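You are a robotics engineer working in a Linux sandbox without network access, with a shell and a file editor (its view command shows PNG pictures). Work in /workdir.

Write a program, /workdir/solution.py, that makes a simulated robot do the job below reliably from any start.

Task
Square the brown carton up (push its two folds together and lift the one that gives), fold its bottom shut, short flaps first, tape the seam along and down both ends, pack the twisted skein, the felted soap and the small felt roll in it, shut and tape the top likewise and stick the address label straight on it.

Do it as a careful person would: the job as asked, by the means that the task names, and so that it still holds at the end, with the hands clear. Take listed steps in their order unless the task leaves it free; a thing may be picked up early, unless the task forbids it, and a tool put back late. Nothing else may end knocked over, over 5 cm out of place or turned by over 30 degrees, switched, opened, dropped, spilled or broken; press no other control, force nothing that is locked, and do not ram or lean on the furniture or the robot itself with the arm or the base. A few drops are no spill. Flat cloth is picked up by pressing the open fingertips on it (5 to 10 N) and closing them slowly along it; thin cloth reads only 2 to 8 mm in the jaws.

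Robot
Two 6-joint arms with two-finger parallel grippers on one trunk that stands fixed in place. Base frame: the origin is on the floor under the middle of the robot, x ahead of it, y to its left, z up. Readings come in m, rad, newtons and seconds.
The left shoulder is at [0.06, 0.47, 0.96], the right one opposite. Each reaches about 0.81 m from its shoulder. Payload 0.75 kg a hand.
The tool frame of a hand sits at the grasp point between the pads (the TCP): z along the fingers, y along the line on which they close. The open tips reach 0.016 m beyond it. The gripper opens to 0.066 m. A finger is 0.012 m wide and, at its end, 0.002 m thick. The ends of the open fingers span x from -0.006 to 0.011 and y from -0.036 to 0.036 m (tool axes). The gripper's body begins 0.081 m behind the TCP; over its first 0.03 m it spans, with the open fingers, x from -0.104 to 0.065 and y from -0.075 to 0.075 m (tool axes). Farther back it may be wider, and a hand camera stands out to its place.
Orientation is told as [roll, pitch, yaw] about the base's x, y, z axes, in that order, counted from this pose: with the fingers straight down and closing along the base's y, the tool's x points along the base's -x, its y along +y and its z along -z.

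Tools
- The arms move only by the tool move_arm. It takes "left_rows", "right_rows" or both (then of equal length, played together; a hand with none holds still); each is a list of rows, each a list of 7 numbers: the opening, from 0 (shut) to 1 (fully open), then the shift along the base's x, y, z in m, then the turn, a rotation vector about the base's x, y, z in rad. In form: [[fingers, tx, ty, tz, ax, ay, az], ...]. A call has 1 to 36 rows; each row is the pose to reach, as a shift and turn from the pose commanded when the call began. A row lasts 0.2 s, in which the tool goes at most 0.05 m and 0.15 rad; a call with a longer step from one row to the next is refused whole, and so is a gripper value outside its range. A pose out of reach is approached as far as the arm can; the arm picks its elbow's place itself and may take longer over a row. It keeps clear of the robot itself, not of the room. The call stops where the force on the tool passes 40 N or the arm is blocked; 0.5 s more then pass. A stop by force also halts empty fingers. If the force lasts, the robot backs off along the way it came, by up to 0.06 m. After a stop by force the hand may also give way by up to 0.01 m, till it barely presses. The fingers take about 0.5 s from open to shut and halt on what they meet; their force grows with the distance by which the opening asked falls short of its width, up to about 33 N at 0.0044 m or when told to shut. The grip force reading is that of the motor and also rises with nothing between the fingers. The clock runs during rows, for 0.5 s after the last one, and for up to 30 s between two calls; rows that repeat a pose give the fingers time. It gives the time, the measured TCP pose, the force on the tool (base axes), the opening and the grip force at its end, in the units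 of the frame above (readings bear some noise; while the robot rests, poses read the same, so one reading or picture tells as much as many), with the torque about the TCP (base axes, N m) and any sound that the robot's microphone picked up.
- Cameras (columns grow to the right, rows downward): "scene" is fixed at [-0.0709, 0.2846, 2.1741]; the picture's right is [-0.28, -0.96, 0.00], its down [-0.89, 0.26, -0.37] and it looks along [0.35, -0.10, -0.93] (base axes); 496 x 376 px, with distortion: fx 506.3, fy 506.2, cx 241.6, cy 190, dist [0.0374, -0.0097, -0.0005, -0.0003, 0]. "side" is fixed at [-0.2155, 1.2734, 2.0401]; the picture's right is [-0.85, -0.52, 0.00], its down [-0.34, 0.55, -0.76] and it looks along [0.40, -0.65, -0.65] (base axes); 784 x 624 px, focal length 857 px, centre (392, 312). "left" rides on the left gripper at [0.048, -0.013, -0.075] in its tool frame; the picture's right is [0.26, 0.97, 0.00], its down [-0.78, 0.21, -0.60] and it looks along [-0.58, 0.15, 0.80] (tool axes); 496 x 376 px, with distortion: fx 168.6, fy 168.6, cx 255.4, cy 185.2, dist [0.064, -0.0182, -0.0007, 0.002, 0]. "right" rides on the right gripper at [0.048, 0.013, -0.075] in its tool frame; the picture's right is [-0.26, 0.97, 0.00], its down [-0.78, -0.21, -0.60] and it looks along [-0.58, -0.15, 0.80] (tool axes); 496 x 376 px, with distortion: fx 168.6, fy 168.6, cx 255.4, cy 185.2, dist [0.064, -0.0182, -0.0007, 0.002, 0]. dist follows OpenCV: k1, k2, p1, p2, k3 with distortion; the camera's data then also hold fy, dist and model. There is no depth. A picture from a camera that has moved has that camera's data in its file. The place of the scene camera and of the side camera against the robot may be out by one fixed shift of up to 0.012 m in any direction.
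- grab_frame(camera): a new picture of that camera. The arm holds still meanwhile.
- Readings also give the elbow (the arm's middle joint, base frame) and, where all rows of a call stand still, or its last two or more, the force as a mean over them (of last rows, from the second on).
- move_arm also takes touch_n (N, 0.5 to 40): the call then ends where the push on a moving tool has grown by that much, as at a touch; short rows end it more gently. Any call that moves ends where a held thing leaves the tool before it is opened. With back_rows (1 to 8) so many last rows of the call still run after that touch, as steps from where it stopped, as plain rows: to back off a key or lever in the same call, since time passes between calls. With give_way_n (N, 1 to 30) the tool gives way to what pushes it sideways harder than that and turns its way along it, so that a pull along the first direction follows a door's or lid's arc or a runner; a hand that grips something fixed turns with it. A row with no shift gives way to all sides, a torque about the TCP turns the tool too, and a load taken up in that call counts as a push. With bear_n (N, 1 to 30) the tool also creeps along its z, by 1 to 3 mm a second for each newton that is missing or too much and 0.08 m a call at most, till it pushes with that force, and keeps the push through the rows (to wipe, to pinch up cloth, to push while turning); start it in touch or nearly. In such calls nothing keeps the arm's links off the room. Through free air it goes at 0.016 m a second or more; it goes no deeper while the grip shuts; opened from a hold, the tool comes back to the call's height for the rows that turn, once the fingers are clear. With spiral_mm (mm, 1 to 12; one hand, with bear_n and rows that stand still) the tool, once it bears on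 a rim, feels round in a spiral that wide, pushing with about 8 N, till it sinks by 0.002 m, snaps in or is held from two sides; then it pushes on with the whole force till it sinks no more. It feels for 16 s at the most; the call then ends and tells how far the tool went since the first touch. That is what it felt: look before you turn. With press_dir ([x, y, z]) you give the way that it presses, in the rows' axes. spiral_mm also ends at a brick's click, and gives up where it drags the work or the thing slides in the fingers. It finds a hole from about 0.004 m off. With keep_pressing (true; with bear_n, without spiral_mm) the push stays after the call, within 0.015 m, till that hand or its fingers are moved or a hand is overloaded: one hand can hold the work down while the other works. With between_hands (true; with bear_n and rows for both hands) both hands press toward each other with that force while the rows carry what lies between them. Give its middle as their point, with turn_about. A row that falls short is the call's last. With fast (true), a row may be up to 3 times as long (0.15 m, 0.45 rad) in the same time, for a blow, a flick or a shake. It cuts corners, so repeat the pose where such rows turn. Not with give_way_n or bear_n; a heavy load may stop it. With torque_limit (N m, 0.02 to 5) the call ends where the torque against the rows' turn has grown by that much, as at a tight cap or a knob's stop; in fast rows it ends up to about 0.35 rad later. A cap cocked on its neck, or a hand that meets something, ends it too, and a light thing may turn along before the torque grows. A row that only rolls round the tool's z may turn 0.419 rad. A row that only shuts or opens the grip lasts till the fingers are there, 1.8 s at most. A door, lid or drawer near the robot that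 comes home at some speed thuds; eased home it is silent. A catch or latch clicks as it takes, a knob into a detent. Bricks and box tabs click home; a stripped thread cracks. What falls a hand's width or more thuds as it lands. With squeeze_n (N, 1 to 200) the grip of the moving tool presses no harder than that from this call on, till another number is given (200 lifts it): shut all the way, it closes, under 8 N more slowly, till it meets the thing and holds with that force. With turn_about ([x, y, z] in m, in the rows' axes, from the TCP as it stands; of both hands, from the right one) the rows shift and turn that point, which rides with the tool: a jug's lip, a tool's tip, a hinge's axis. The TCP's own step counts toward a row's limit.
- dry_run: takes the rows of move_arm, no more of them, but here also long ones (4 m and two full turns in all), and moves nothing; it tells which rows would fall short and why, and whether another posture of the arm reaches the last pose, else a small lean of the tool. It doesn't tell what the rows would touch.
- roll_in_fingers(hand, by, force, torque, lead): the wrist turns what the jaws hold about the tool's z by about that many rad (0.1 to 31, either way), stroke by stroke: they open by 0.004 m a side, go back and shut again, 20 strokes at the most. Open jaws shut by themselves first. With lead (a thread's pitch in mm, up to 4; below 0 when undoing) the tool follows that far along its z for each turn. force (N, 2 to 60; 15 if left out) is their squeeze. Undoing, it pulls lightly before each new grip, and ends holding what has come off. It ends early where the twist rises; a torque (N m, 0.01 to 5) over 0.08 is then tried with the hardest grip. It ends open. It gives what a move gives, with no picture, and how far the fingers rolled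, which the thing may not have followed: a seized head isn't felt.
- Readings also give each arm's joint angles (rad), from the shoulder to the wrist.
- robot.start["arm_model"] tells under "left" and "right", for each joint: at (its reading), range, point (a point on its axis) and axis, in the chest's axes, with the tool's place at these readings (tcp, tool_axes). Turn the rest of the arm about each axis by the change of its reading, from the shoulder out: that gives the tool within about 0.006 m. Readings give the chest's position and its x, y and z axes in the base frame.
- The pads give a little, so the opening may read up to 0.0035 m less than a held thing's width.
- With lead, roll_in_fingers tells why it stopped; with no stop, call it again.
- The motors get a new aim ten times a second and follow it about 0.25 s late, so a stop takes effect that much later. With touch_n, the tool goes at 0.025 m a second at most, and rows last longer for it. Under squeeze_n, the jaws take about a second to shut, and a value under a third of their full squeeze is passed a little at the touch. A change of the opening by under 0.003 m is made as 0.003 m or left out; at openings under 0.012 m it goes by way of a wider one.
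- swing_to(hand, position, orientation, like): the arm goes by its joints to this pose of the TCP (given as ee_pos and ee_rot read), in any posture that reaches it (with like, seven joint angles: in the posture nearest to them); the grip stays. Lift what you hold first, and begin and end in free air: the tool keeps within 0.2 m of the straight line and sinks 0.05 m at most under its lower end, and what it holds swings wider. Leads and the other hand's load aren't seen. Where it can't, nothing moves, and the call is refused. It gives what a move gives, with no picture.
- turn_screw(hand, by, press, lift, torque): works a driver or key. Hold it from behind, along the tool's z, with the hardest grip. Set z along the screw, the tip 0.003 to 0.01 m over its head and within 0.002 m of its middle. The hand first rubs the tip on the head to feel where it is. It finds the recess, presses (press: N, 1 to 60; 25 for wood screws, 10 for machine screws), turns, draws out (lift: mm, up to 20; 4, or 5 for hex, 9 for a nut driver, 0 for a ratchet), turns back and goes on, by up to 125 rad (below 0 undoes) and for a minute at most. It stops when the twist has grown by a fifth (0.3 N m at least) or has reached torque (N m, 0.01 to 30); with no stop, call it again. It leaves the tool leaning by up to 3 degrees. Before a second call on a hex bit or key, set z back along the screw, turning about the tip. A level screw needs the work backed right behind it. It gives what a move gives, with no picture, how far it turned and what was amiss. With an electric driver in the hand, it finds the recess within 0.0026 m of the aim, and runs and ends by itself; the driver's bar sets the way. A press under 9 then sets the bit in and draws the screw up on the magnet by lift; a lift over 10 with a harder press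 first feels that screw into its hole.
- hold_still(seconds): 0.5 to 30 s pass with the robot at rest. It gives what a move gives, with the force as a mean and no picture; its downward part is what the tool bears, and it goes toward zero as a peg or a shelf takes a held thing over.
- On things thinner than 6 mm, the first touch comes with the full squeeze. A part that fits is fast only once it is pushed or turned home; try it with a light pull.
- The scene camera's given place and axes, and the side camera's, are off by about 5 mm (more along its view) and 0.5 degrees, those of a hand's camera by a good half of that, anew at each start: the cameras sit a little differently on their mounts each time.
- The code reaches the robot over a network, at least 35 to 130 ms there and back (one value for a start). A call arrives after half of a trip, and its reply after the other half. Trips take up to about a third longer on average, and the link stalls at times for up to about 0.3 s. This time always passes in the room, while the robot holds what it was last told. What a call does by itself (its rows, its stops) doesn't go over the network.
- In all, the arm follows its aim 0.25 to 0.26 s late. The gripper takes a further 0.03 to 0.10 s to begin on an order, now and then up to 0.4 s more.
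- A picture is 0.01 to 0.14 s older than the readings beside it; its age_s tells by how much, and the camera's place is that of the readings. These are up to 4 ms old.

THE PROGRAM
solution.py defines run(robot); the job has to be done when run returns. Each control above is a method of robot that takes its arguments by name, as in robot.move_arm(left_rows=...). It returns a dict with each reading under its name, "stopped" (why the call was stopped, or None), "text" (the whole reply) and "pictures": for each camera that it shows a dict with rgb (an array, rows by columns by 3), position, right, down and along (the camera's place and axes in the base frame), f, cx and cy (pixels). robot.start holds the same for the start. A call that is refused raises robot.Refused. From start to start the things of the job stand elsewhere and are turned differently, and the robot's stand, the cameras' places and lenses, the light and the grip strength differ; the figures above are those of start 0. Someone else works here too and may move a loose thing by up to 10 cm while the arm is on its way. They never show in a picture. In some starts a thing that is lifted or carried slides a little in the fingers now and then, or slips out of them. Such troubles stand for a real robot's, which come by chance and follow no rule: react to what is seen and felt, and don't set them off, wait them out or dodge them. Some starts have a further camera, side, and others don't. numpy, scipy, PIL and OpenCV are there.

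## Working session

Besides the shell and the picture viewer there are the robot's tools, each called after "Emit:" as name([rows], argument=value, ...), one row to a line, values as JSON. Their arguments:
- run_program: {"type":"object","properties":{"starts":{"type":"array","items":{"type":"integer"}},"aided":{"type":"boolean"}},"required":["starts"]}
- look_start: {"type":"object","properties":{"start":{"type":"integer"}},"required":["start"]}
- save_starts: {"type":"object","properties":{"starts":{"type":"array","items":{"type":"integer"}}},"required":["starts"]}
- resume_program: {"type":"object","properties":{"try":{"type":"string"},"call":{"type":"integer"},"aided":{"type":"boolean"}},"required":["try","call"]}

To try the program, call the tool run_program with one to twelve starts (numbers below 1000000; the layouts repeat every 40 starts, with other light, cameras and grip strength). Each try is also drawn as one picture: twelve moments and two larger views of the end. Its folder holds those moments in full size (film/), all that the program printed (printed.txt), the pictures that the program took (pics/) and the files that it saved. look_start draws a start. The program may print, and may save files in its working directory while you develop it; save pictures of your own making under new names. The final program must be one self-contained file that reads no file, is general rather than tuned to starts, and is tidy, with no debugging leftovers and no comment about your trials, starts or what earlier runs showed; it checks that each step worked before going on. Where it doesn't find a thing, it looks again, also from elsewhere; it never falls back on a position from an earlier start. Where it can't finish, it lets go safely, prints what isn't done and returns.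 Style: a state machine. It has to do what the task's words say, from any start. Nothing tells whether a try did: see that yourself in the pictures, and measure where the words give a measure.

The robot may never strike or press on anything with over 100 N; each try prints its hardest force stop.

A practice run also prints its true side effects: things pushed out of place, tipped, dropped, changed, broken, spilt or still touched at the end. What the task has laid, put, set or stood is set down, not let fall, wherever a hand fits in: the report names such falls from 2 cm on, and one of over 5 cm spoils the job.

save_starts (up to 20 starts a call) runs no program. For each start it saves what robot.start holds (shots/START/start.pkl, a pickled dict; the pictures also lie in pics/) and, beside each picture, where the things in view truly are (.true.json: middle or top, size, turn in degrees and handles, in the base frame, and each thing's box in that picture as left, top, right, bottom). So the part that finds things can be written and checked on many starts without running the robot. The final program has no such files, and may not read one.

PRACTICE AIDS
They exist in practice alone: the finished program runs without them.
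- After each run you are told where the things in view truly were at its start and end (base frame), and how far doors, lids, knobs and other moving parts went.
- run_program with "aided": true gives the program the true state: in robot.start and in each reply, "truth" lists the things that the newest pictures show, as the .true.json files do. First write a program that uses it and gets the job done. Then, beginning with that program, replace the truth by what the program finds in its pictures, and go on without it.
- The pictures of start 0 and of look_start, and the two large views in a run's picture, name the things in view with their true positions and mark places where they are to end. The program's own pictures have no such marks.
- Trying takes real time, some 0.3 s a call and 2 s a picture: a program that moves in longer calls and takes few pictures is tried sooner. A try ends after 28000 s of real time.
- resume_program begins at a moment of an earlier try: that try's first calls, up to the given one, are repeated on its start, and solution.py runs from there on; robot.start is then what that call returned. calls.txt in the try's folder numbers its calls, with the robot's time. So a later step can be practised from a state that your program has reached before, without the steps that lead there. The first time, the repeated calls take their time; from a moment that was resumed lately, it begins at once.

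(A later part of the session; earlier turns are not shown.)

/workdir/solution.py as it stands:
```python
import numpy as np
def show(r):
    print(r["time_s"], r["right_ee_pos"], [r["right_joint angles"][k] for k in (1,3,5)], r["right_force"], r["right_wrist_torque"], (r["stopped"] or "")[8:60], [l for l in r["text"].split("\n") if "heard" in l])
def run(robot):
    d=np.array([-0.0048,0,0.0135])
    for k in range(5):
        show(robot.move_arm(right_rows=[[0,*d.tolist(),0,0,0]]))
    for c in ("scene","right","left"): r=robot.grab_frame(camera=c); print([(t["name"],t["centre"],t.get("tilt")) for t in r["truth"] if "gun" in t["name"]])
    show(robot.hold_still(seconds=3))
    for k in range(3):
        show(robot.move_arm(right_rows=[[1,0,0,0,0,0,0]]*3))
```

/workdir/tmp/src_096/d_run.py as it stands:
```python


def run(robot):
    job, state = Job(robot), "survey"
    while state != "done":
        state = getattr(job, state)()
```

```bash
cd /workdir && wc dev/src/*.py && cat dev/mk.sh && cat dev/src/a_base.py
```

```text
   552   3284  25226 dev/src/a_base.py
   565   4105  31632 dev/src/b_eyes.py
  1106   7871  61977 dev/src/c_job.py
     6     14    115 dev/src/d_run.py
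    16    131    984 dev/src/t1.py
    23    212   1443 dev/src/x1.py
    17    110    809 dev/src/x2.py
     9     44    333 dev/src/x3.py
   193   1489  12089 dev/src/z_dbg.py
  2487  17260 134608 total
#!/bin/bash
# usage: mk.sh '{"stop":"state"}' [extra.py]  builds the debug program;  mk.sh final   builds the plain one
cd /workdir/dev/src
if [ "$1" = final ]; then cat a_base.py b_eyes.py c_job.py d_run.py > /workdir/solution.py
else echo "$1" > /workdir/tmp/cfg.json; cat a_base.py b_eyes.py c_job.py d_run.py z_dbg.py $2 > /workdir/solution.py; fi
python3 -m py_compile /workdir/solution.py
"""Squares, tapes, packs, shuts and labels a carton with two arms.

Lengths are in metres, forces in newtons and angles in degrees, except joint angles and rotation vectors (rad).
"""
import collections
import contextlib
import functools
import itertools
import math
import re

import cv2
import numpy as np
from scipy.optimize import least_squares
from scipy.spatial.transform import Rotation

X, Y, Z = np.eye(3)
NONE = np.zeros(3)
DOWN = np.diag([-1.0, 1.0, -1.0])
TIP, JAWS = 0.016, 0.066
TABLE = 0.74
LONG, SHORT, HIGH, FLAP, BOARD = 0.21, 0.14, 0.101, 0.07, 0.0035


class Trouble(Exception):
    """A step cannot be finished."""


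class Stopped(Trouble):
    """The robot ended a motion early."""


# ---------------------------------------------------------------- geometry

def vec(*a):
    return np.array(a, float)


def norm(v):
    return math.sqrt(np.dot(v, v))


def unit(v):
    return np.asarray(v, float) / norm(v)


def units(v):
    return v / (np.linalg.norm(v, axis=-1, keepdims=True) + 1e-12)


def sin(degrees):
    return math.sin(math.radians(degrees))


def cos(degrees):
    return math.cos(math.radians(degrees))


def ramp(x, x0, x1, y0, y1):
    return float(np.interp(x, [x0, x1], [y0, y1]))


def turn(rv):
    return cv2.Rodrigues(np.asarray(rv, float))[0]


def rot(axis, degrees):
    return turn(unit(axis) * math.radians(degrees))


def rotvec(R):
    return Rotation.from_matrix(R).as_rotvec()


def heading(degrees):
    return vec(cos(degrees), sin(degrees), 0)


def azimuth(v):
    return math.degrees(math.atan2(v[1], v[0]))


def wrap(angle, period=360.0):
    return (angle + period / 2) % period - period / 2


def level(p, z=TABLE):
    return vec(p[0], p[1], z)


def lean(toward, tilt, roll=0.0):
    """Tool axes with the fingers tilted from straight down toward a heading, then rolled."""
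    return rot(Z, toward) @ rot(Y, -tilt) @ DOWN @ rot(Z, roll)


def tip_at(point, R, grip=None, push=None):
    """A way point that puts the middle between the fingertips at a point."""
    return point - TIP * R[:, 2], R, grip, push


def block(middle, yaw, size):
    """An obstacle: middle, axes and half sizes."""
    return np.asarray(middle, float), rot(Z, yaw), np.asarray(size, float) / 2


def between(low, high):
    return block(np.add(low, high) / 2, 0, np.subtract(high, low))


def depths(balls, blocks):
    """How deep the balls (rows of x, y, z, radius) reach into each of the blocks."""
    found = []
    for middle, axes, half in blocks:
        out = np.abs((balls[:, :3] - middle) @ axes) - half
        gap = np.linalg.norm(np.maximum(out, 0), axis=1) + np.minimum(out.max(axis=1), 0) - balls[:, 3]
        found.append(max(0.0, -gap.min()))
    return np.array(found)


def overlap(balls, blocks):
    return depths(balls, blocks).max(initial=0.0)


# ---------------------------------------------------------------- arms

class Arm:
    """Kinematics, corrected readings and the running command of one arm."""

    JOINTS = [0, 1, 3, 4, 5, 6]
    FRICTION = vec(0.0018, 0.0104, 0.0068, 0.0039, 0.0031, 0.0031)
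    SAG = vec(0.0, 0.0375, 0.0174, 0.006, 0.051, 0.0)
    GIVE = 1 / vec(70, 250, 230, 80, 150, 80)
    BODY = np.array([[0, y, -0.095, 0.02] for y in (-0.06, -0.03, 0, 0.03, 0.06)]
                    + [[0, 0, z, 0.042] for z in (-0.125, -0.16, -0.2)]
                    + [[0.05, 0, -0.088, 0.018], [-0.06, 0, -0.115, 0.028], [-0.095, 0, -0.112, 0.028]])

    def __init__(self, name, start):
        self.name, self.side = name, 1 if name == "left" else -1
        model, chest = start["arm_model"][name], np.array(start["chest position"])
        self.q0 = np.array(model["at"])[self.JOINTS]
        self.range = np.array(model["range"])[self.JOINTS]
        self.points = np.array(model["point"])[self.JOINTS] + chest
        self.axes = np.array([unit(model["axis"][k]) for k in self.JOINTS])
        self.p0 = np.array(model["tcp"]) + chest
        self.R0 = Rotation.from_matrix(np.array(model["tool_axes"]).T).as_matrix()
        tcp, _, points, axes = self.fk(np.zeros(6))
        self.shoulder, self.upper = points[1], points[2] - points[1]
        self.fore, self.hand = norm(points[4] - points[2]), norm(tcp - points[4])
        self.signs = np.sign(axes.sum(axis=1))
        self.offset, self.shift = np.zeros(6), np.zeros(3)
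        self.grip, self.drag, self.push, self.load = 1.0, np.zeros(6), NONE, np.zeros((0, 4))
        self.holds = None
        self.read(start)
        self.adopt()
        self.cmd = self.command(self.p, self.R, self.q)

    def read(self, reply):
        self.raw = (np.array(reply[self.name + "_ee_pos"], float),
                    Rotation.from_euler("xyz", reply[self.name + "_ee_rot"]).as_matrix() @ DOWN,
                    np.array(reply[self.name + "_joint angles"], float)[self.JOINTS])
        self.force = np.array(reply[self.name + "_force"], float)
        self.width = reply[self.name + "_width"]
        self.correct()

    def correct(self):
        """The true pose: the joints stand off their readings by fixed amounts."""
        p, R, q = self.raw
        self.q = q + self.offset
        (p0, R0), (p1, R1) = self.fk(q)[:2], self.fk(self.q)[:2]
        self.p, self.R = p + p1 - p0 + self.shift, R1 @ R0.T @ R

    def adopt(self):
        """Take the measured pose as the aim."""
        self.aim, self.aim_q = (self.p.copy(), self.R.copy()), self.q.copy()

    @property
    def tip(self):
        return self.p + TIP * self.R[:, 2]

    @property
    def miss(self):
        return norm(self.p - self.aim[0]) + 0.05 * norm(rotvec(self.R @ self.aim[1].T))

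    def range_to(self, place):
        """The level distance from the shoulder."""
        return norm(place[:2] - self.shoulder[:2])

    def fk(self, q):
        R, t, points, axes = np.eye(3), NONE, np.empty((6, 3)), np.empty((6, 3))
        for k in range(6):
            points[k], axes[k] = R @ self.points[k] + t, R @ self.axes[k]
            R = R @ turn(self.axes[k] * (q[k] - self.q0[k]))
            t = points[k] - R @ self.points[k]
        return R @ self.p0 + t, R @ self.R0, points, axes

    def pose(self, q):
        p, R = self.fk(q)[:2]
        return p + self.shift, R

    def postures(self, p, R):
        """Both sets of joint angles that give this pose, and how far the wrist is beyond full stretch."""
        reach = p - self.shift - self.hand * R[:, 2] - self.shoulder
        upper, fore = norm(self.upper), self.fore
        beyond = norm(reach) - 0.982 * (upper + fore)
        span = norm(reach) - max(beyond, 0.0)
        bend = math.acos(max(-1.0, (span ** 2 - upper ** 2 - fore ** 2) / (2 * upper * fore)))
        slope = math.acos(reach[2] / norm(reach)) - math.atan2(fore * math.sin(bend), upper + fore * math.cos(bend))
        waist, crank = math.atan2(reach[1], reach[0]), math.atan2(self.upper[0], self.upper[2])
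        M = turn(-Y * (slope + bend)) @ turn(-Z * waist) @ R
        roll, spin = math.atan2(M[1, 2], M[0, 2]), math.atan2(M[2, 1], -M[2, 0])
        pitch = math.atan2(math.hypot(M[0, 2], M[1, 2]), M[2, 2])
        both = [vec(waist, slope - crank, bend + crank, roll + k * math.pi, pitch * (1 - 2 * k), spin + k * math.pi)
                for k in (0, 1)]
        return [wrap(q * self.signs, 2 * math.pi) for q in both], beyond

    def droop(self, p, R):
        """The shoulder's angle at this pose."""
        return self.postures(p, R)[0][0][1]

    def eased(self, elbow):
        """The pose with this angle of the elbow and the shoulder as it is, in which the fingers still point at their aim."""
        (p, R), wrist = self.aim, self.fk(np.r_[self.aim_q[:2], elbow, self.aim_q[3:]])[2][4] + self.shift
        return wrist + self.hand * unit(p - wrist), turn(np.cross(R[:, 2], unit(p - wrist))) @ R

    def follow(self, p, R, near):
        """The posture nearest to a given one, whatever the joints' ranges."""
        both, beyond = self.postures(p, R)
        return near + min((wrap(q - near, 2 * math.pi) for q in both), key=norm), beyond

    def room(self, q):
        """How far each joint is from the end of its range."""
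        return np.minimum(q - self.offset - self.range[:, 0], self.range[:, 1] - q + self.offset)

    def ik(self, p, R, near=None):
        """The posture for a pose, and by how much it fails to give it."""
        q, beyond = self.follow(p, R, self.aim_q if near is None else near)
        inside = np.clip(q, *(self.range.T + self.offset))
        return inside, max(beyond, 0.0) + 0.2 * norm(q - inside)

    def command(self, p, R, q):
        """The pose to ask for, so that the soft joints come to rest at p, R."""
        at, axes_now, points, axes = self.fk(q)
        lever = np.cross(axes, at - 0.1 * axes_now[:, 2] - points) @ Z
        dq = self.drag + self.SAG * lever + self.GIVE * (np.cross(axes, at - points) @ self.push) - self.offset
        there, axes_there = self.fk(q + dq)[:2]
        return p - self.shift + there - at, axes_there @ axes_now.T @ R

    def hardest(self, direction):
        """The push that takes the command as far from the tool as the robot allows without calling it blocked."""
        at, _, points, axes = self.fk(self.q)
        levers = np.cross(axes, at - points)
        return 0.072 / norm(self.GIVE * (levers @ direction) @ levers)

    def row(self, p, R, gain):
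        """Advance the aim to p, R and give the pose to ask for."""
        q, miss = self.ik(p, R)
        if miss > 0.002:
            p, R = self.pose(q)
        self.drag = np.clip(self.drag + gain * (q - self.aim_q), -self.FRICTION, self.FRICTION)
        self.aim, self.aim_q = (p, R), q
        return self.command(p, R, q)

    def halt(self, row, reset):
        """A stop leaves the command on the row's line as far along as the tool got, or resets it to hold the tool there."""
        (p0, _), (p1, R1) = row
        along = unit(p1 - p0) if norm(p1 - p0) > 1e-5 else NONE
        self.push = NONE
        self.adopt()
        self.cmd = p0 + along * np.clip(np.dot(self.raw[0] - p0, along), 0.0, norm(p1 - p0)), R1
        if reset:
            self.cmd = self.command(self.p, self.R, self.q)

    def shrugs_off(self, why, goal):
        """Whether a stop on the way to a goal is harmless: a row out of reach, a low shoulder that sticks as it rises, or the loss of nothing."""
        stuck = "force on the tool" in why and self.q[1] > max(0.75, self.droop(*goal[:2]) + 0.03)
        short = "out of reach" in why and "would meet" not in why
        return self.name + " hand" in why and (stuck or short or "left the tool" in why and not self.holds)

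    def learn(self, gain):
        """In free air, what the tool misses its aim by is put down to the command."""
        (p, R), (cp, cR) = self.aim, self.cmd
        self.cmd = cp + gain * (self.p - p), turn(gain * rotvec(self.R @ R.T)) @ cR

    def steer(self, axis, point=NONE):
        """Likewise, but only along one axis and for a point that rides with the tool; the next move makes it good."""
        miss = 0.7 * np.dot(self.p + self.R @ point - self.aim[0] - self.aim[1] @ point, axis) * axis
        self.cmd, self.aim = ((p + miss, R) for p, R in (self.cmd, self.aim))
        self.aim_q = self.ik(*self.aim)[0]

    def balls(self, p, R, grip=None):
        """The hand as balls; with an opening also its fingers and what they hold."""
        local = self.BODY
        if grip is not None:
            fingers = [[0.002, k * (grip * JAWS / 2 + y), z, r] for k in (1, -1)
                       for y, z, r in ((0.002, 0.01, 0.007), (0.006, -0.012, 0.013), (0.012, -0.04, 0.022))]
            local = np.vstack([local, fingers, self.load])
        return np.column_stack([p + local[:, :3] @ R.T, local[:, 3]])

    def blocks(self):
        """The hand and forearm, where they are aimed, as obstacles for the other arm."""
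        p, R = self.aim
        points = self.fk(self.aim_q)[2]
        spans = [((-0.02, -0.077, -0.115), (0.02, 0.077, -0.076)), ((-0.12, -0.025, -0.14), (0.066, 0.025, -0.08)),
                 ((-0.04, -0.04, -0.24), (0.04, 0.04, -0.1)),
                 ((-0.02, -0.02 - self.grip * JAWS / 2, -0.08), (0.025, 0.02 + self.grip * JAWS / 2, -0.02))]
        hand = [(p + R @ np.add(low, high) / 2, R, np.subtract(high, low) / 2) for low, high in spans]
        return hand + [block(points[4] + (points[2] - points[4]) * k, 0, [0.07] * 3) for k in (0.2, 0.4, 0.6)]

    def strain(self, poses, q):
        """What it costs in reach, joint room and turning of the wrist to lead the tool from a posture through these poses."""
        worst, turned = 0.0, 0.0
        for p, R, *_ in poses:
            last, (q, beyond) = q, self.follow(p, R, q)
            tight = np.maximum(0.0, 0.2 - self.room(q))
            worst = max(worst, 100 * max(0.0, beyond) + 10 * max(0.0, beyond + 0.052) + 20 * np.dot(tight, tight)
                        + np.interp(abs(q[4]), [0, 0.25, 0.5], [1.7, 0.2, 0]))
            turned += abs(q[3] - last[3])
        return worst + 0.1 * turned

    def rate(self, poses):
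        """The least cost of these poses, with that of getting to the posture to begin in; and that posture."""
        return min(((self.strain(poses, q) + 0.03 * norm(q - self.aim_q) + 0.2 * (q[4] * self.aim_q[4] < 0) + 0.5 * (q[4] < 0), q)
                    for q in self.postures(*poses[0][:2])[0]), key=lambda rated: rated[0])


class Hands:
    """Moves one arm or both through way points, each (position, axes, opening, push); None keeps a part."""

    PACE = vec(16, 16, 14, 9, 10, 9)

    def __init__(self, robot):
        self.robot, self.heard = robot, ""
        self.L, self.R = Arm("left", robot.start), Arm("right", robot.start)
        self.solid = {"table": [between((0.15, -1, 0), (1, 1, TABLE))],
                      "stand": [between((-0.5, -0.7, 0), (0.195, 0.7, 0.862))],
                      "shoulders": [block(arm.shoulder - 0.04 * Z, 0, (0.16, 0.16, 0.2)) for arm in (self.L, self.R)]}

    def other(self, arm):
        return self.R if arm is self.L else self.L

    @staticmethod
    def fill(ways, now, step, swing):
        """Cut the ways into rows of equal number.

        A shoulder starts to rise gently, and stays slow while its arm is stretched, or its strain would read as a blow.
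        """
        rows, speed = {arm: [] for arm in ways}, 0.0
        for i in range(max(map(len, ways.values()))):
            goal = {}
            for arm, way in ways.items():
                given = (*way[min(i, len(way) - 1)], None, None, None)
                goal[arm] = tuple(old if new is None else new for old, new in zip(now[arm], given))
            turns = {arm: rotvec(goal[arm][1] @ now[arm][1].T) for arm in ways}
            n = max(max(norm(goal[arm][0] - now[arm][0]) / step, norm(turns[arm]) / swing,
                        norm(goal[arm][3] - now[arm][3]) / 2.5) for arm in ways)
            rise = max(1e-9, *(arm.droop(*now[arm][:2]) - arm.droop(*goal[arm][:2]) for arm in ways))
            shares, fastest = [], ramp(max(arm.postures(*now[arm][:2])[1] for arm in ways), -0.06, -0.025, 0.09, 0.022)
            while sum(shares) < 1 - 1e-6:
                speed = min(rise / max(n, 1.0), speed + 0.012, fastest)
                shares.append(speed / rise)
            for arm in ways:
                (p, R, _, push), (target, _, grip, pushed) = now[arm], goal[arm]
                rows[arm] += [(p + (target - p) * k, turn(turns[arm] * k) @ R, grip, push + (pushed - push) * k)
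                              for k in np.cumsum(shares) / sum(shares)]
            now = goal
        return rows

    def play(self, rows, gain):
        """Send rows to the robot. Where it ends the call early, gives the reason and the number of the last row played."""
        asked, lists = {arm: [arm.cmd] for arm in (self.L, self.R)}, {}
        for arm in rows:
            lists[arm.name + "_rows"] = []
            for p, axes, arm.grip, arm.push in rows[arm]:
                (cp, cR), (lp, lR) = arm.row(p, axes, gain), asked[arm][-1]
                shift, rv = cp - lp, rotvec(cR @ lR.T)
                cp = lp + shift / max(1.0, norm(shift) / 0.049)
                cR = turn(rv / max(1.0, norm(rv) / 0.147)) @ lR
                asked[arm].append((cp, cR))
                lists[arm.name + "_rows"].append([float(v) for v in (arm.grip, *(cp - arm.cmd[0]), *rotvec(cR @ arm.cmd[1].T))])
            arm.cmd = asked[arm][-1]
        reply = self.robot.move_arm(**lists)
        self.note(reply)
        short = re.search(r"\w+ hand out of reach.*", reply["text"])
        why = reply["stopped"] or short and max(arm.miss for arm in rows) > 0.012 and short.group()
        if not why:
            return None, None
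        played = int((re.findall(r"row (\d+)", why) or [1])[0])
        for arm, poses in asked.items():
            arm.halt(poses[played - 1:played + 1] if arm in rows else poses * 2, "measured one" in why)
            arm.grip = rows[arm][played - 1][2] if arm in rows else arm.grip
        return why, played - 1

    def go(self, ways, step=0.03, swing=0.11, free=False, gain=5.0, patience=3):
        """Raises Stopped where the robot ends the motion early for a reason that matters. free: the hands end in free air."""
        ways = {arm: [way] if isinstance(way, tuple) else list(way) for arm, way in ways.items()}
        now = {arm: (*arm.aim, arm.grip, arm.push) for arm in (self.L, self.R)}
        rows = self.fill(ways, now, step, swing)
        for first in range(0, max(map(len, rows.values())), 36):
            why, last = self.play({arm: rows[arm][first:first + 36] for arm in ways}, gain)
            if why:
                rest = {arm: rows[arm][first + last + 1:] or rows[arm][-1:] if arm in ways else [now[arm]] for arm in now}
                if not (patience and any(arm.shrugs_off(why, rest[arm][0]) for arm in now)):
                    raise Stopped(why)
                self.go(rest, step, swing, False, gain, patience - 1)
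                break
        if free:
            for arm in ways:
                arm.learn(0.5)

    def note(self, reply):
        self.L.read(reply)
        self.R.read(reply)
        self.heard += "".join(re.findall(r"heard:(.*)", reply["text"]))

    def jaws(self, arms, grip, push=None):
        """Open or shut the fingers where they stand; a hard squeeze may count as a block, and is then finished."""
        for arm in arms:
            arm.holds, arm.load = None, np.zeros((0, 4))
        for _ in range(2):
            with contextlib.suppress(Stopped):
                return self.go({arm: [(None, None, grip, push)] * 4 for arm in arms})

    def settle(self, *arms, within=0.0015):
        """Correct hands that are in free air till they rest at their aims."""
        for _ in range(3):
            off = [arm for arm in arms if arm.miss > within]
            if not off:
                return
            for arm in off:
                arm.learn(0.9)
                arm.aim_q = arm.ik(arm.p, arm.R)[0]
            self.go({arm: arm.aim for arm in off}, gain=12.0)

    def creep(self, goals, steps):
        """Move level in short steps, and correct the height after each."""
        starts = {arm: arm.aim[0] for arm in goals}
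        for k in np.arange(1, steps + 1) / steps:
            self.go({arm: (level(starts[arm] + k * (p - starts[arm]), p[2]), *more) for arm, (p, *more) in goals.items()}, step=0.004)
            for arm in goals:
                arm.steer(Z)

    def lower(self, arm, depth):
        """Go down in steps by at most this much, till the hand lags because something bears it."""
        lag = arm.p[2] - arm.aim[0][2]
        for _ in range(round(depth / 0.007)):
            self.go({arm: (arm.aim[0] - 0.007 * Z,)})
            if arm.p[2] - arm.aim[0][2] > lag + 0.005:
                return

    def obstacles(self, arm, ignore=()):
        found = [] if "hand" in ignore else self.other(arm).blocks()
        return found + [b for name, blocks in self.solid.items() if name not in ignore for b in blocks]

    def sample(self, arm, way):
        return self.fill({arm: way}, {arm: (*way[0][:2], arm.grip, NONE)}, 0.05, 0.25)[arm]

    def rate(self, arm, way, ignore=()):
        """What a way costs in reach, joint room and overlap of the hand's body with things."""
        poses = self.sample(arm, way)
        cost, first = arm.rate(poses)
        balls = np.vstack([arm.balls(p, R) for p, R, *_ in poses])
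        return cost + 80 * overlap(balls, self.obstacles(arm, ignore)), first

    def choose(self, arm, options, way_for, ignore=()):
        """Of options (dislike, arguments for way_for), the arguments of the cheapest way, its posture and its cost."""
        best = None
        for dislike, *arguments in sorted(options, key=lambda o: o[0]):
            if best and dislike >= best[2]:
                break
            cost, first = self.rate(arm, way_for(*arguments), ignore)
            if not best or dislike + cost < best[2]:
                best = arguments, first, dislike + cost
        return best

    def enter(self, arm, options, way_for, ignore=()):
        """Travel to the first point of the cheapest way and give its arguments."""
        arguments, first, _ = self.choose(arm, options, way_for, ignore)
        self.travel({arm: way_for(*arguments)[0]}, {arm: first})
        return arguments

    def route(self, arm, goal, q, grip):
        """Postures that lead to q with least overlap: directly, over higher points or by the arm's own side."""
        blocks, widest = self.obstacles(arm), max(grip, arm.grip)

        def raised(pose, near, up, back):
            back = max(back, 1.2 * arm.postures(pose[0] + up * Z, pose[1])[1] + 0.02)
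            return arm.ik(pose[0] + up * Z + back * unit(level(arm.shoulder - pose[0], 0)), pose[1], near)[0]

        def steps(stops, pace):
            out = []
            for a, b in zip([arm.aim_q] + stops, stops):
                n = max(1, math.ceil(np.abs((b - a) * pace).max()))
                out += [a + (b - a) * k / n for k in range(1, n + 1)]
            return out

        def reach(postures):
            return depths(np.vstack([arm.balls(*arm.pose(s), widest) for s in postures]) + vec(0, 0, 0, 0.02), blocks)

        lifts = ((0.08, 0.0), (0.16, 0.06))
        starts = [[]] + [[raised(arm.aim, arm.aim_q, *lift)] for lift in lifts]
        ends = [[]] + [[raised(goal, q, *lift)] for lift in lifts]
        aside = np.r_[arm.ik(vec(0.3, 0.36 * arm.side, 1.1), lean(0, 20))[0][:3], (arm.aim_q + q)[3:] / 2]
        routes = [a + middle + b + [q] for middle in ([], [aside]) for a in starts for b in ends]
        best, unavoidable = None, reach([arm.aim_q, q])
        for stops in sorted(routes, key=lambda stops: len(steps(stops, self.PACE))):
            depth = (reach(steps(stops, self.PACE)) - unavoidable).max()
            if not best or depth < best[0] - 0.002:
                best = depth, stops
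            if depth < 0.002:
                break
        return steps(best[1], self.PACE)

    def flip(self, arm, q):
        """Rows cannot lead the wrist through its straight position, but a swing by the joints can. Tells whether it did."""
        p, R = arm.command(*arm.pose(q), q)
        try:
            reply = self.robot.swing_to(hand=arm.name, position=p.tolist(), like=np.insert(q - arm.offset, 2, 0.0).tolist(),
                                        orientation=Rotation.from_matrix(R @ DOWN).as_euler("xyz").tolist())
        except self.robot.Refused:
            return False
        self.note(reply)
        arm.aim, arm.aim_q, arm.cmd = arm.pose(q), q, (p, R)
        if reply["stopped"]:
            arm.halt([arm.cmd] * 2, True)
            raise Stopped(reply["stopped"])
        return True

    def flip_aside(self, arm):
        """Bend the wrist the other way high up on the arm's own side."""
        before = np.r_[arm.ik(vec(0.4, 0.4 * arm.side, 1.2), lean(0, 50))[0][:3], 0, 0.3 * np.sign(arm.aim_q[4]), 0]
        self.travel({arm: arm.pose(before)}, {arm: before})
        if not self.flip(arm, before * vec(1, 1, 1, 1, -1, 1)):
            raise Stopped(f"the {arm.name} wrist does not swing over")

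    def travel(self, goals, postures=None):
        """Go by the joints to way points in free air."""
        ways = {}
        for arm, goal in goals.items():
            p, R, grip, push = (*goal, None, None)[:4]
            q = arm.ik(p, R, (postures or {}).get(arm, arm.rate([goal])[1]))[0]
            route = [arm.aim_q] + self.route(arm, goal, q, arm.grip if grip is None else grip)
            ways[arm] = [(*arm.pose(s), grip, push) for s in route]
            if q[4] * arm.aim_q[4] < 0:
                bends = np.sign(q[4]) * np.array(route)[:, 4]
                before = max(np.flatnonzero(bends < -0.3), default=0)
                after = min(before + np.flatnonzero(bends[before:] > 0.3), default=len(route) - 1)
                self.go({arm: ways[arm][:before + 1]}, step=0.045, swing=0.14)
                if not self.flip(arm, route[after]):
                    self.flip_aside(arm)
                    return self.travel(goals, {**(postures or {}), arm: q})
                ways[arm] = ways[arm][after:]
        self.go(ways, step=0.045, swing=0.14, free=True)
```

```bash
cd /workdir && cat dev/src/z_dbg.py dev/src/d_run.py
```

```text
# ---------------------------------------------------------------- development aids
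import pickle, time, os, glob, traceback, json
np.set_printoptions(precision=3, suppress=True, linewidth=200)
CFG = json.load(open("/workdir/tmp/cfg.json"))
LOG = open("log.txt", "w")
def log(*a):
    print(*a, file=LOG, flush=True)
SAID = collections.Counter()
def say(*a):
    kind = str(a[0]).split()[0]; SAID[kind] += 1
    if SAID[kind] <= CFG.get("lines", 3) or kind == "File": print(*a)
    log(*a)
class Spy:
    Refused = Exception
    def __init__(self, robot):
        self.robot, self.start, self.n, self.truth, self.last, self.Refused = robot, robot.start, 0, {}, robot.start, robot.Refused
    def move_arm(self, **k):
        self.n += 1; self.last = self.robot.move_arm(**k); r = self.last["stopped"]
        with open("forces.txt", "a") as f: print(self.n, *(v for s in ("left", "right") for key in ("_joint angles", "_force", "_wrist_torque") for v in self.last[s + key]), file=f)
        if r and "limit" in r: log("  TEXT", self.last["text"][:400].replace("\n", " | "))
        if r: (log if "as much as was asked" in r or "left the tool" in r and not (JOB[0].R.holds or "left hand" in r) else say)(f"  STOP {self.n}", r[8:90])
        for line in self.last["text"].split("\n"):
            if "out of reach" in line: log("  FAR", line[:10], line[58:260])
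        return self.last
    def swing_to(self, **k):
        self.n += 1; self.last = self.robot.swing_to(**k); log(f" [{self.n} flip {k['hand']}]", self.last["stopped"]); return self.last
    def grab_frame(self, **k):
        self.n += 1; r = self.robot.grab_frame(**k)
        self.truth.update({t["name"]: {**t, "n": self.n} for t in r.get("truth", [])}); return r
    def __getstate__(self):
        return {k: v for k, v in self.__dict__.items() if k in ("n", "truth")}
    def fresh(self, age=3):
        return {k: t for k, t in self.truth.items() if t["n"] > self.n - age}
_row = Arm.row
def row(self, p, R, gain):
    miss = self.ik(p, R)[1]
    if miss > 0.002:
        self.missed = max(getattr(self, "missed", 0), miss)
    return _row(self, p, R, gain)
Arm.row = row
_go = Hands.go
SHORTS = {"left bottom flap": "lb", "right bottom flap": "rb", "front bottom flap": "fb", "back bottom flap": "bb", "left top flap": "lt", "right top flap": "rt", "front top flap": "ft", "back top flap": "bt", "left wall": "W", "right wall": "W", "back wall": "Wb"}
def peek(hands, cams=None):
    spy = hands.robot; cams = cams or CFG.get("cams", ["scene"]); n0 = spy.n
    for c in cams: spy.grab_frame(camera=c)
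    T = spy.fresh(len(cams)); c = T.get("brown carton"); spy.n = n0
    for t in T.values(): t["n"] = n0 - 10
    A = {SHORTS[k[13:]]: round(t["now"], 1) for k, t in T.items() if k[13:] in SHORTS}
    out = " ".join(f"{k}{v}" for k, v in sorted(A.items()) if v) + (f" c {c['centre']} {c['yaw']:.0f} t{c.get('tilt')}" if c else "")
    for name in CFG.get("things", []):
        t = T.get(NAMES[name]); out += f" {name} {t['centre']} {t['yaw']:.0f} t{t.get('tilt')}" if t else ""
    t, job = T.get("teal tape gun"), JOB[0]
    if t and c and hands.R.holds == "gun" and job.seat:
        G = hands.R.R @ job.seat[1]; a, b = unit(G @ vec(-0.093, -0.018, 0)), unit(np.subtract(t["handles"][0], t["centre"]))
        G = turn(np.cross(a, b)) @ G; r = t["centre"] + G @ ROLLER; mid, yaw = true_middle(T, job.carton); e = heading(yaw)
        out += f" ROLLER {(1000 * vec((r - mid) @ e, (r - mid) @ heading(yaw + 90), r[2] - job.carton.top[2])).round()} psi {wrap(math.degrees(math.atan2(G[2, 0], -G[:, 0] @ e)) + 180) - 180:.0f} err {((hands.R.p + hands.R.R @ job.roller - r) * 1000).round()} axis {np.degrees(G[:, 2] @ e):.1f} {np.degrees(G[2, 2]):.1f}"
    log("      ", out); return T
JOB = [None]
def true_middle(T, carton):
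    c, e = np.array(T["brown carton"]["centre"]), heading(T["brown carton"]["yaw"])
    n = np.cross(Z, e); n *= np.sign(n @ (carton.middle - c))
    return c + 0.072 * n, carton.yaw + wrap(T["brown carton"]["yaw"] - carton.yaw, 180)
def go(self, ways, *a, **k):
    import sys
    f = sys._getframe(1); where = f"{f.f_code.co_name}:{f.f_lineno}"
    if f.f_code.co_name in CFG.get("peek", []):
        ways = {x: [w] if isinstance(w, tuple) else list(w) for x, w in ways.items()}; n = max(map(len, ways.values())); m = CFG.get("every", 1)
        for i in range(0, n, m):
            go1(self, {x: w[min(i, len(w) - 1):i + m] for x, w in ways.items()}, where, *a, **{**k, "free": k.get("free") and i + m >= n}); peek(self)
    else:
        go1(self, ways, where, *a, **k)
def go1(self, ways, where, *a, **k):
    n = len(self.heard)
    r = None
    try:
        _go(self, ways, *a, **k)
    except Stopped as ex:
        r = ex
    log(f" [{self.robot.n} {self.robot.last['time_s']:.0f}s {where}]", *(f"{x.name[0]} {x.tip} e{((x.p - x.aim[0]) * 1000).round().astype(int)} r{np.degrees(norm(rotvec(x.R @ x.aim[1].T))):.0f} F{x.force.round().astype(int)} w{x.width}" + (f" T{norm(self.robot.last['right_wrist_torque']):.2f} g{self.robot.last['right_gripper_force']:.0f}" if x.holds == "gun" else "") for x in ways))
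    for x in ways:
        if getattr(x, "missed", 0):
            (say if x.missed > 0.008 else log)(f"  REACH {where} {x.name} short {x.missed:.3f} to {x.aim[0]} q {x.aim_q.round(2)}"); x.missed = 0.0
        if norm(x.q - x.aim_q) > 0.5:
            say(f"  OFF {self.robot.n} {where} {x.name} q {x.q.round(2)} aim {x.aim_q.round(2)}")
    if self.heard[n:]:
        log("   heard", self.heard[n:][:200])
    if r:
        log("  ^ raised in", where); raise r
Hands.go = go
_choose = Hands.choose
def choose(self, arm, *a, **k):
    r = _choose(self, arm, *a, **k); (say if r[2] > 3.5 else log)(f"  choose {arm.name}", [round(float(v), 3) for v in r[0]], r[1].round(1), f"{r[2]:.2f}"); return r
Hands.choose = choose
SPY = [None]
def dump(tag, views, *more):
    pickle.dump(([(v.rgb, v.camera, v.position, v.axes, v.K, v.dist, v.gain) for v in views], SPY[0].fresh(len(views)), *more), open(f"{tag}{SPY[0].n:03d}.pkl", "wb"))
def carton_error(c, numbers, T):
    k = Carton(c.pose, 0, 0, 0); k.numbers = numbers; out = []
    for f in range(4):
        m = k.crease(f)[0]
        t = min((t for n, t in T.items() if n.endswith("flap")), key=lambda t: norm(m - t["pivot"]), default=None)
        out.append("?" if not t or norm(m - t["pivot"]) > 0.045 else f"{'{:.0f},{:.0f},{:.0f}'.format(*((m - t['pivot']) * 1000))}@{numbers[4 + f]:.0f}/{t['now']:.0f}")
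    return " ".join(out)
_fit = Carton.fit
def fit(self, views, span, doubt=()):
    t0 = time.process_time(); numbers, share = _fit(self, views, span, doubt)
    if self.pose == "lying": dump("fit", views, self.pose, self.numbers.copy(), span, doubt, numbers)
    log(f"  fit {SPY[0].n} {self.pose} {numbers[0]:.3f} {numbers[1]:.3f} {numbers[2]:.0f} sh{numbers[3]:.0f} q{share:.2f}", carton_error(self, numbers, SPY[0].fresh()), f"{time.process_time() - t0:.0f}s")
    return numbers, share
Carton.fit = fit
_find_carton = find_carton
def find_carton(cartons, views, flaps, widest):
    numbers, share, c = _find_carton(cartons, views, flaps, widest); e = carton_error(c, numbers, SPY[0].fresh())
    dump("fit", views, c.pose, c.numbers.copy(), widest, flaps, numbers)
    bad = share < 0.72 or SPY[0].truth and ("?" in e or any(max(map(abs, v[:3])) > 14 or abs(v[3] - v[4]) > 14 and min(v[3:]) < 82 for v in (list(map(float, re.split("[,@/]", w))) for w in e.split())))
    (say if CFG.get("fits") or bad else log)(f"  FIT {SPY[0].n} {c.pose[:3]} {numbers[0]:.3f} {numbers[1]:.3f} {numbers[2]:.0f} sh{numbers[3]:.0f} q{share:.2f}", e if SPY[0].truth else numbers[4:].round())
    return numbers, share, c
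_find_flat = find_flat
def find_flat(views, *a):
    p, share = _find_flat(views, *a); t = SPY[0].fresh(len(views)).get("brown carton")
    log("  flat", p, f"{share:.2f}", t and (t["centre"], t["yaw"])); return p, share
NAMES = dict(skein='twisted skein', roll='small felt roll', soap='felted soap', gun='teal tape gun', label='address label')
_spot = spot
_tape_shown = Carton.tape_shown
def tape_shown(self, views):
    import sys
    if sys._getframe(1).f_code.co_name == "fit": return _tape_shown(self, views)
    r = _tape_shown(self, views); dump("tape", views, self.pose, self.numbers); (log if r.min() > 0.25 else say)("  tape", r.round(2)); return r
Carton.tape_shown = tape_shown
_init = Trouble.__init__
def init(self, *a):
    _init(self, *a); log("  TROUBLE", *a)
Trouble.__init__ = init
_watch = Job.watch
def watch(self, *a, **k):
    _watch(self, *a, **k); c = self.carton
    if len(a) < 2: log("  tips", *(((x.tip - c.top) @ rot(Z, c.yaw) * 1000).round() for x in (self.L, self.R) if x not in a))
Job.watch = watch
def spot(name, views, *a, **k):
    p, score = _spot(name, views, *a, **k); t = SPY[0].fresh(len(views) * 2).get(NAMES[name])
    if len(views) < 5: dump("spot", views, name, a, p)
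    log("  spot", name, p, f"{score:.2f}", t and f"err {((p[:2] - t['centre'][:2]) * 1000).round()} {wrap(p[2] - t['yaw'] - 90 * (name == 'label'), 180):.0f}"); return p, score
_label_offset = label_offset
def label_offset(view, place):
    off, share = _label_offset(view, place); dump("lab", [view], place); log(f"  label off {(off * 1000).round()} q{share:.2f}"); return off, share
_held = find_held_gun
def find_held_gun(view, p, R):
    seat, share = _held(view, p, R); (share < 0.7) and dump("held", [view], p, R, seat)
    log(f"  held {np.degrees(np.arcsin(seat[1][2, 0])):.0f}/{np.degrees(np.arctan2(seat[1][1, 0], seat[1][0, 0])):.0f} roller {(seat[0] + seat[1] @ ROLLER)} q{share:.2f}"); return seat, share
def key(r):
    return np.r_[r["left_ee_pos"], r["right_ee_pos"], r["left_ee_rot"], r["right_ee_rot"], r["time_s"] * 0.002]
def run(robot):
    spy = SPY[0] = Spy(robot); job, state = Job(spy), "survey"; JOB[0] = job
    if robot.start["time_s"] > 1:
        f = min(sorted(glob.glob("/workdir/runs/*/state*.key"), reverse=True), key=lambda f: round(norm(np.loadtxt(f) - key(robot.start)), 3))
        state, old = unpack(open(f[:-3] + "pkl", "rb").read()); print("resumed", f[14:], state, f"{norm(np.loadtxt(f) - key(robot.start)):.3f}")
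        if norm(np.loadtxt(f) - key(robot.start)) > 0.05: return
        state = CFG.get("as", {}).get(state, state)
        spy.n, spy.truth = old.hands.robot.n, old.hands.robot.truth; old.hands.robot = spy
        for k, v in old.homes.items():
            if not isinstance(v, tuple): old.homes[k] = v, [w[:2] for w in (old.R if k == "gun" else old.L).way_back]
        if "taped" not in old.__dict__: old.taped = set(CFG.get("taped", []))
        old.label_bite = CFG.get("bite", 0.03); old.go = old.hands.go; old.hands.heard = ''; job.__dict__.update(old.__dict__)
    trail, seen = [], {}
    try:
        while state != "done":
            open(f"state{spy.n:03d}.pkl", "wb").write(pack((state, job))); np.savetxt(f"state{spy.n:03d}.key", key(spy.last))
            log("==", state, spy.n); trail.append(f"{state.replace('fold_', '')}@{spy.n}"); seen[state] = seen.get(state, 0) + 1
            if not hasattr(job, state) or seen[state] > CFG.get('max', 5) or state == CFG.get("stop") and seen[state] >= CFG.get("nth", 1) and len(trail) > 1:
                break
            state = job.step(state)
    except Exception:
        say("".join(traceback.format_exc().splitlines(True)[-4:]))
    print(" ".join(trail), "->", state)
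import io
CLASSES = dict(Job=Job, Hands=Hands, Arm=Arm, Eyes=Eyes, Carton=Carton, Spy=Spy)
def pack(x):
    class P(pickle.Pickler):
        def persistent_id(self, o):
            return o.__name__ if isinstance(o, type) and o in CLASSES.values() else None
    go_, x[1].go = x[1].go, None
    b = io.BytesIO(); P(b).dump(x); x[1].go = go_; return b.getvalue()
def unpack(b):
    class U(pickle.Unpickler):
        def persistent_load(self, i):
            return CLASSES[i]
    return U(io.BytesIO(b)).load()
_roll_tape = Job.roll_tape
def roll_tape(self, *st):
    n = _roll_tape(self, *st); log(f" rips{n} at {(self.roller_at * 1000).round().astype(int)}"); return n
Job.roll_tape = roll_tape


def run(robot):
    job, state = Job(robot), "survey"
    while state != "done":
        state = job.step(state)
```

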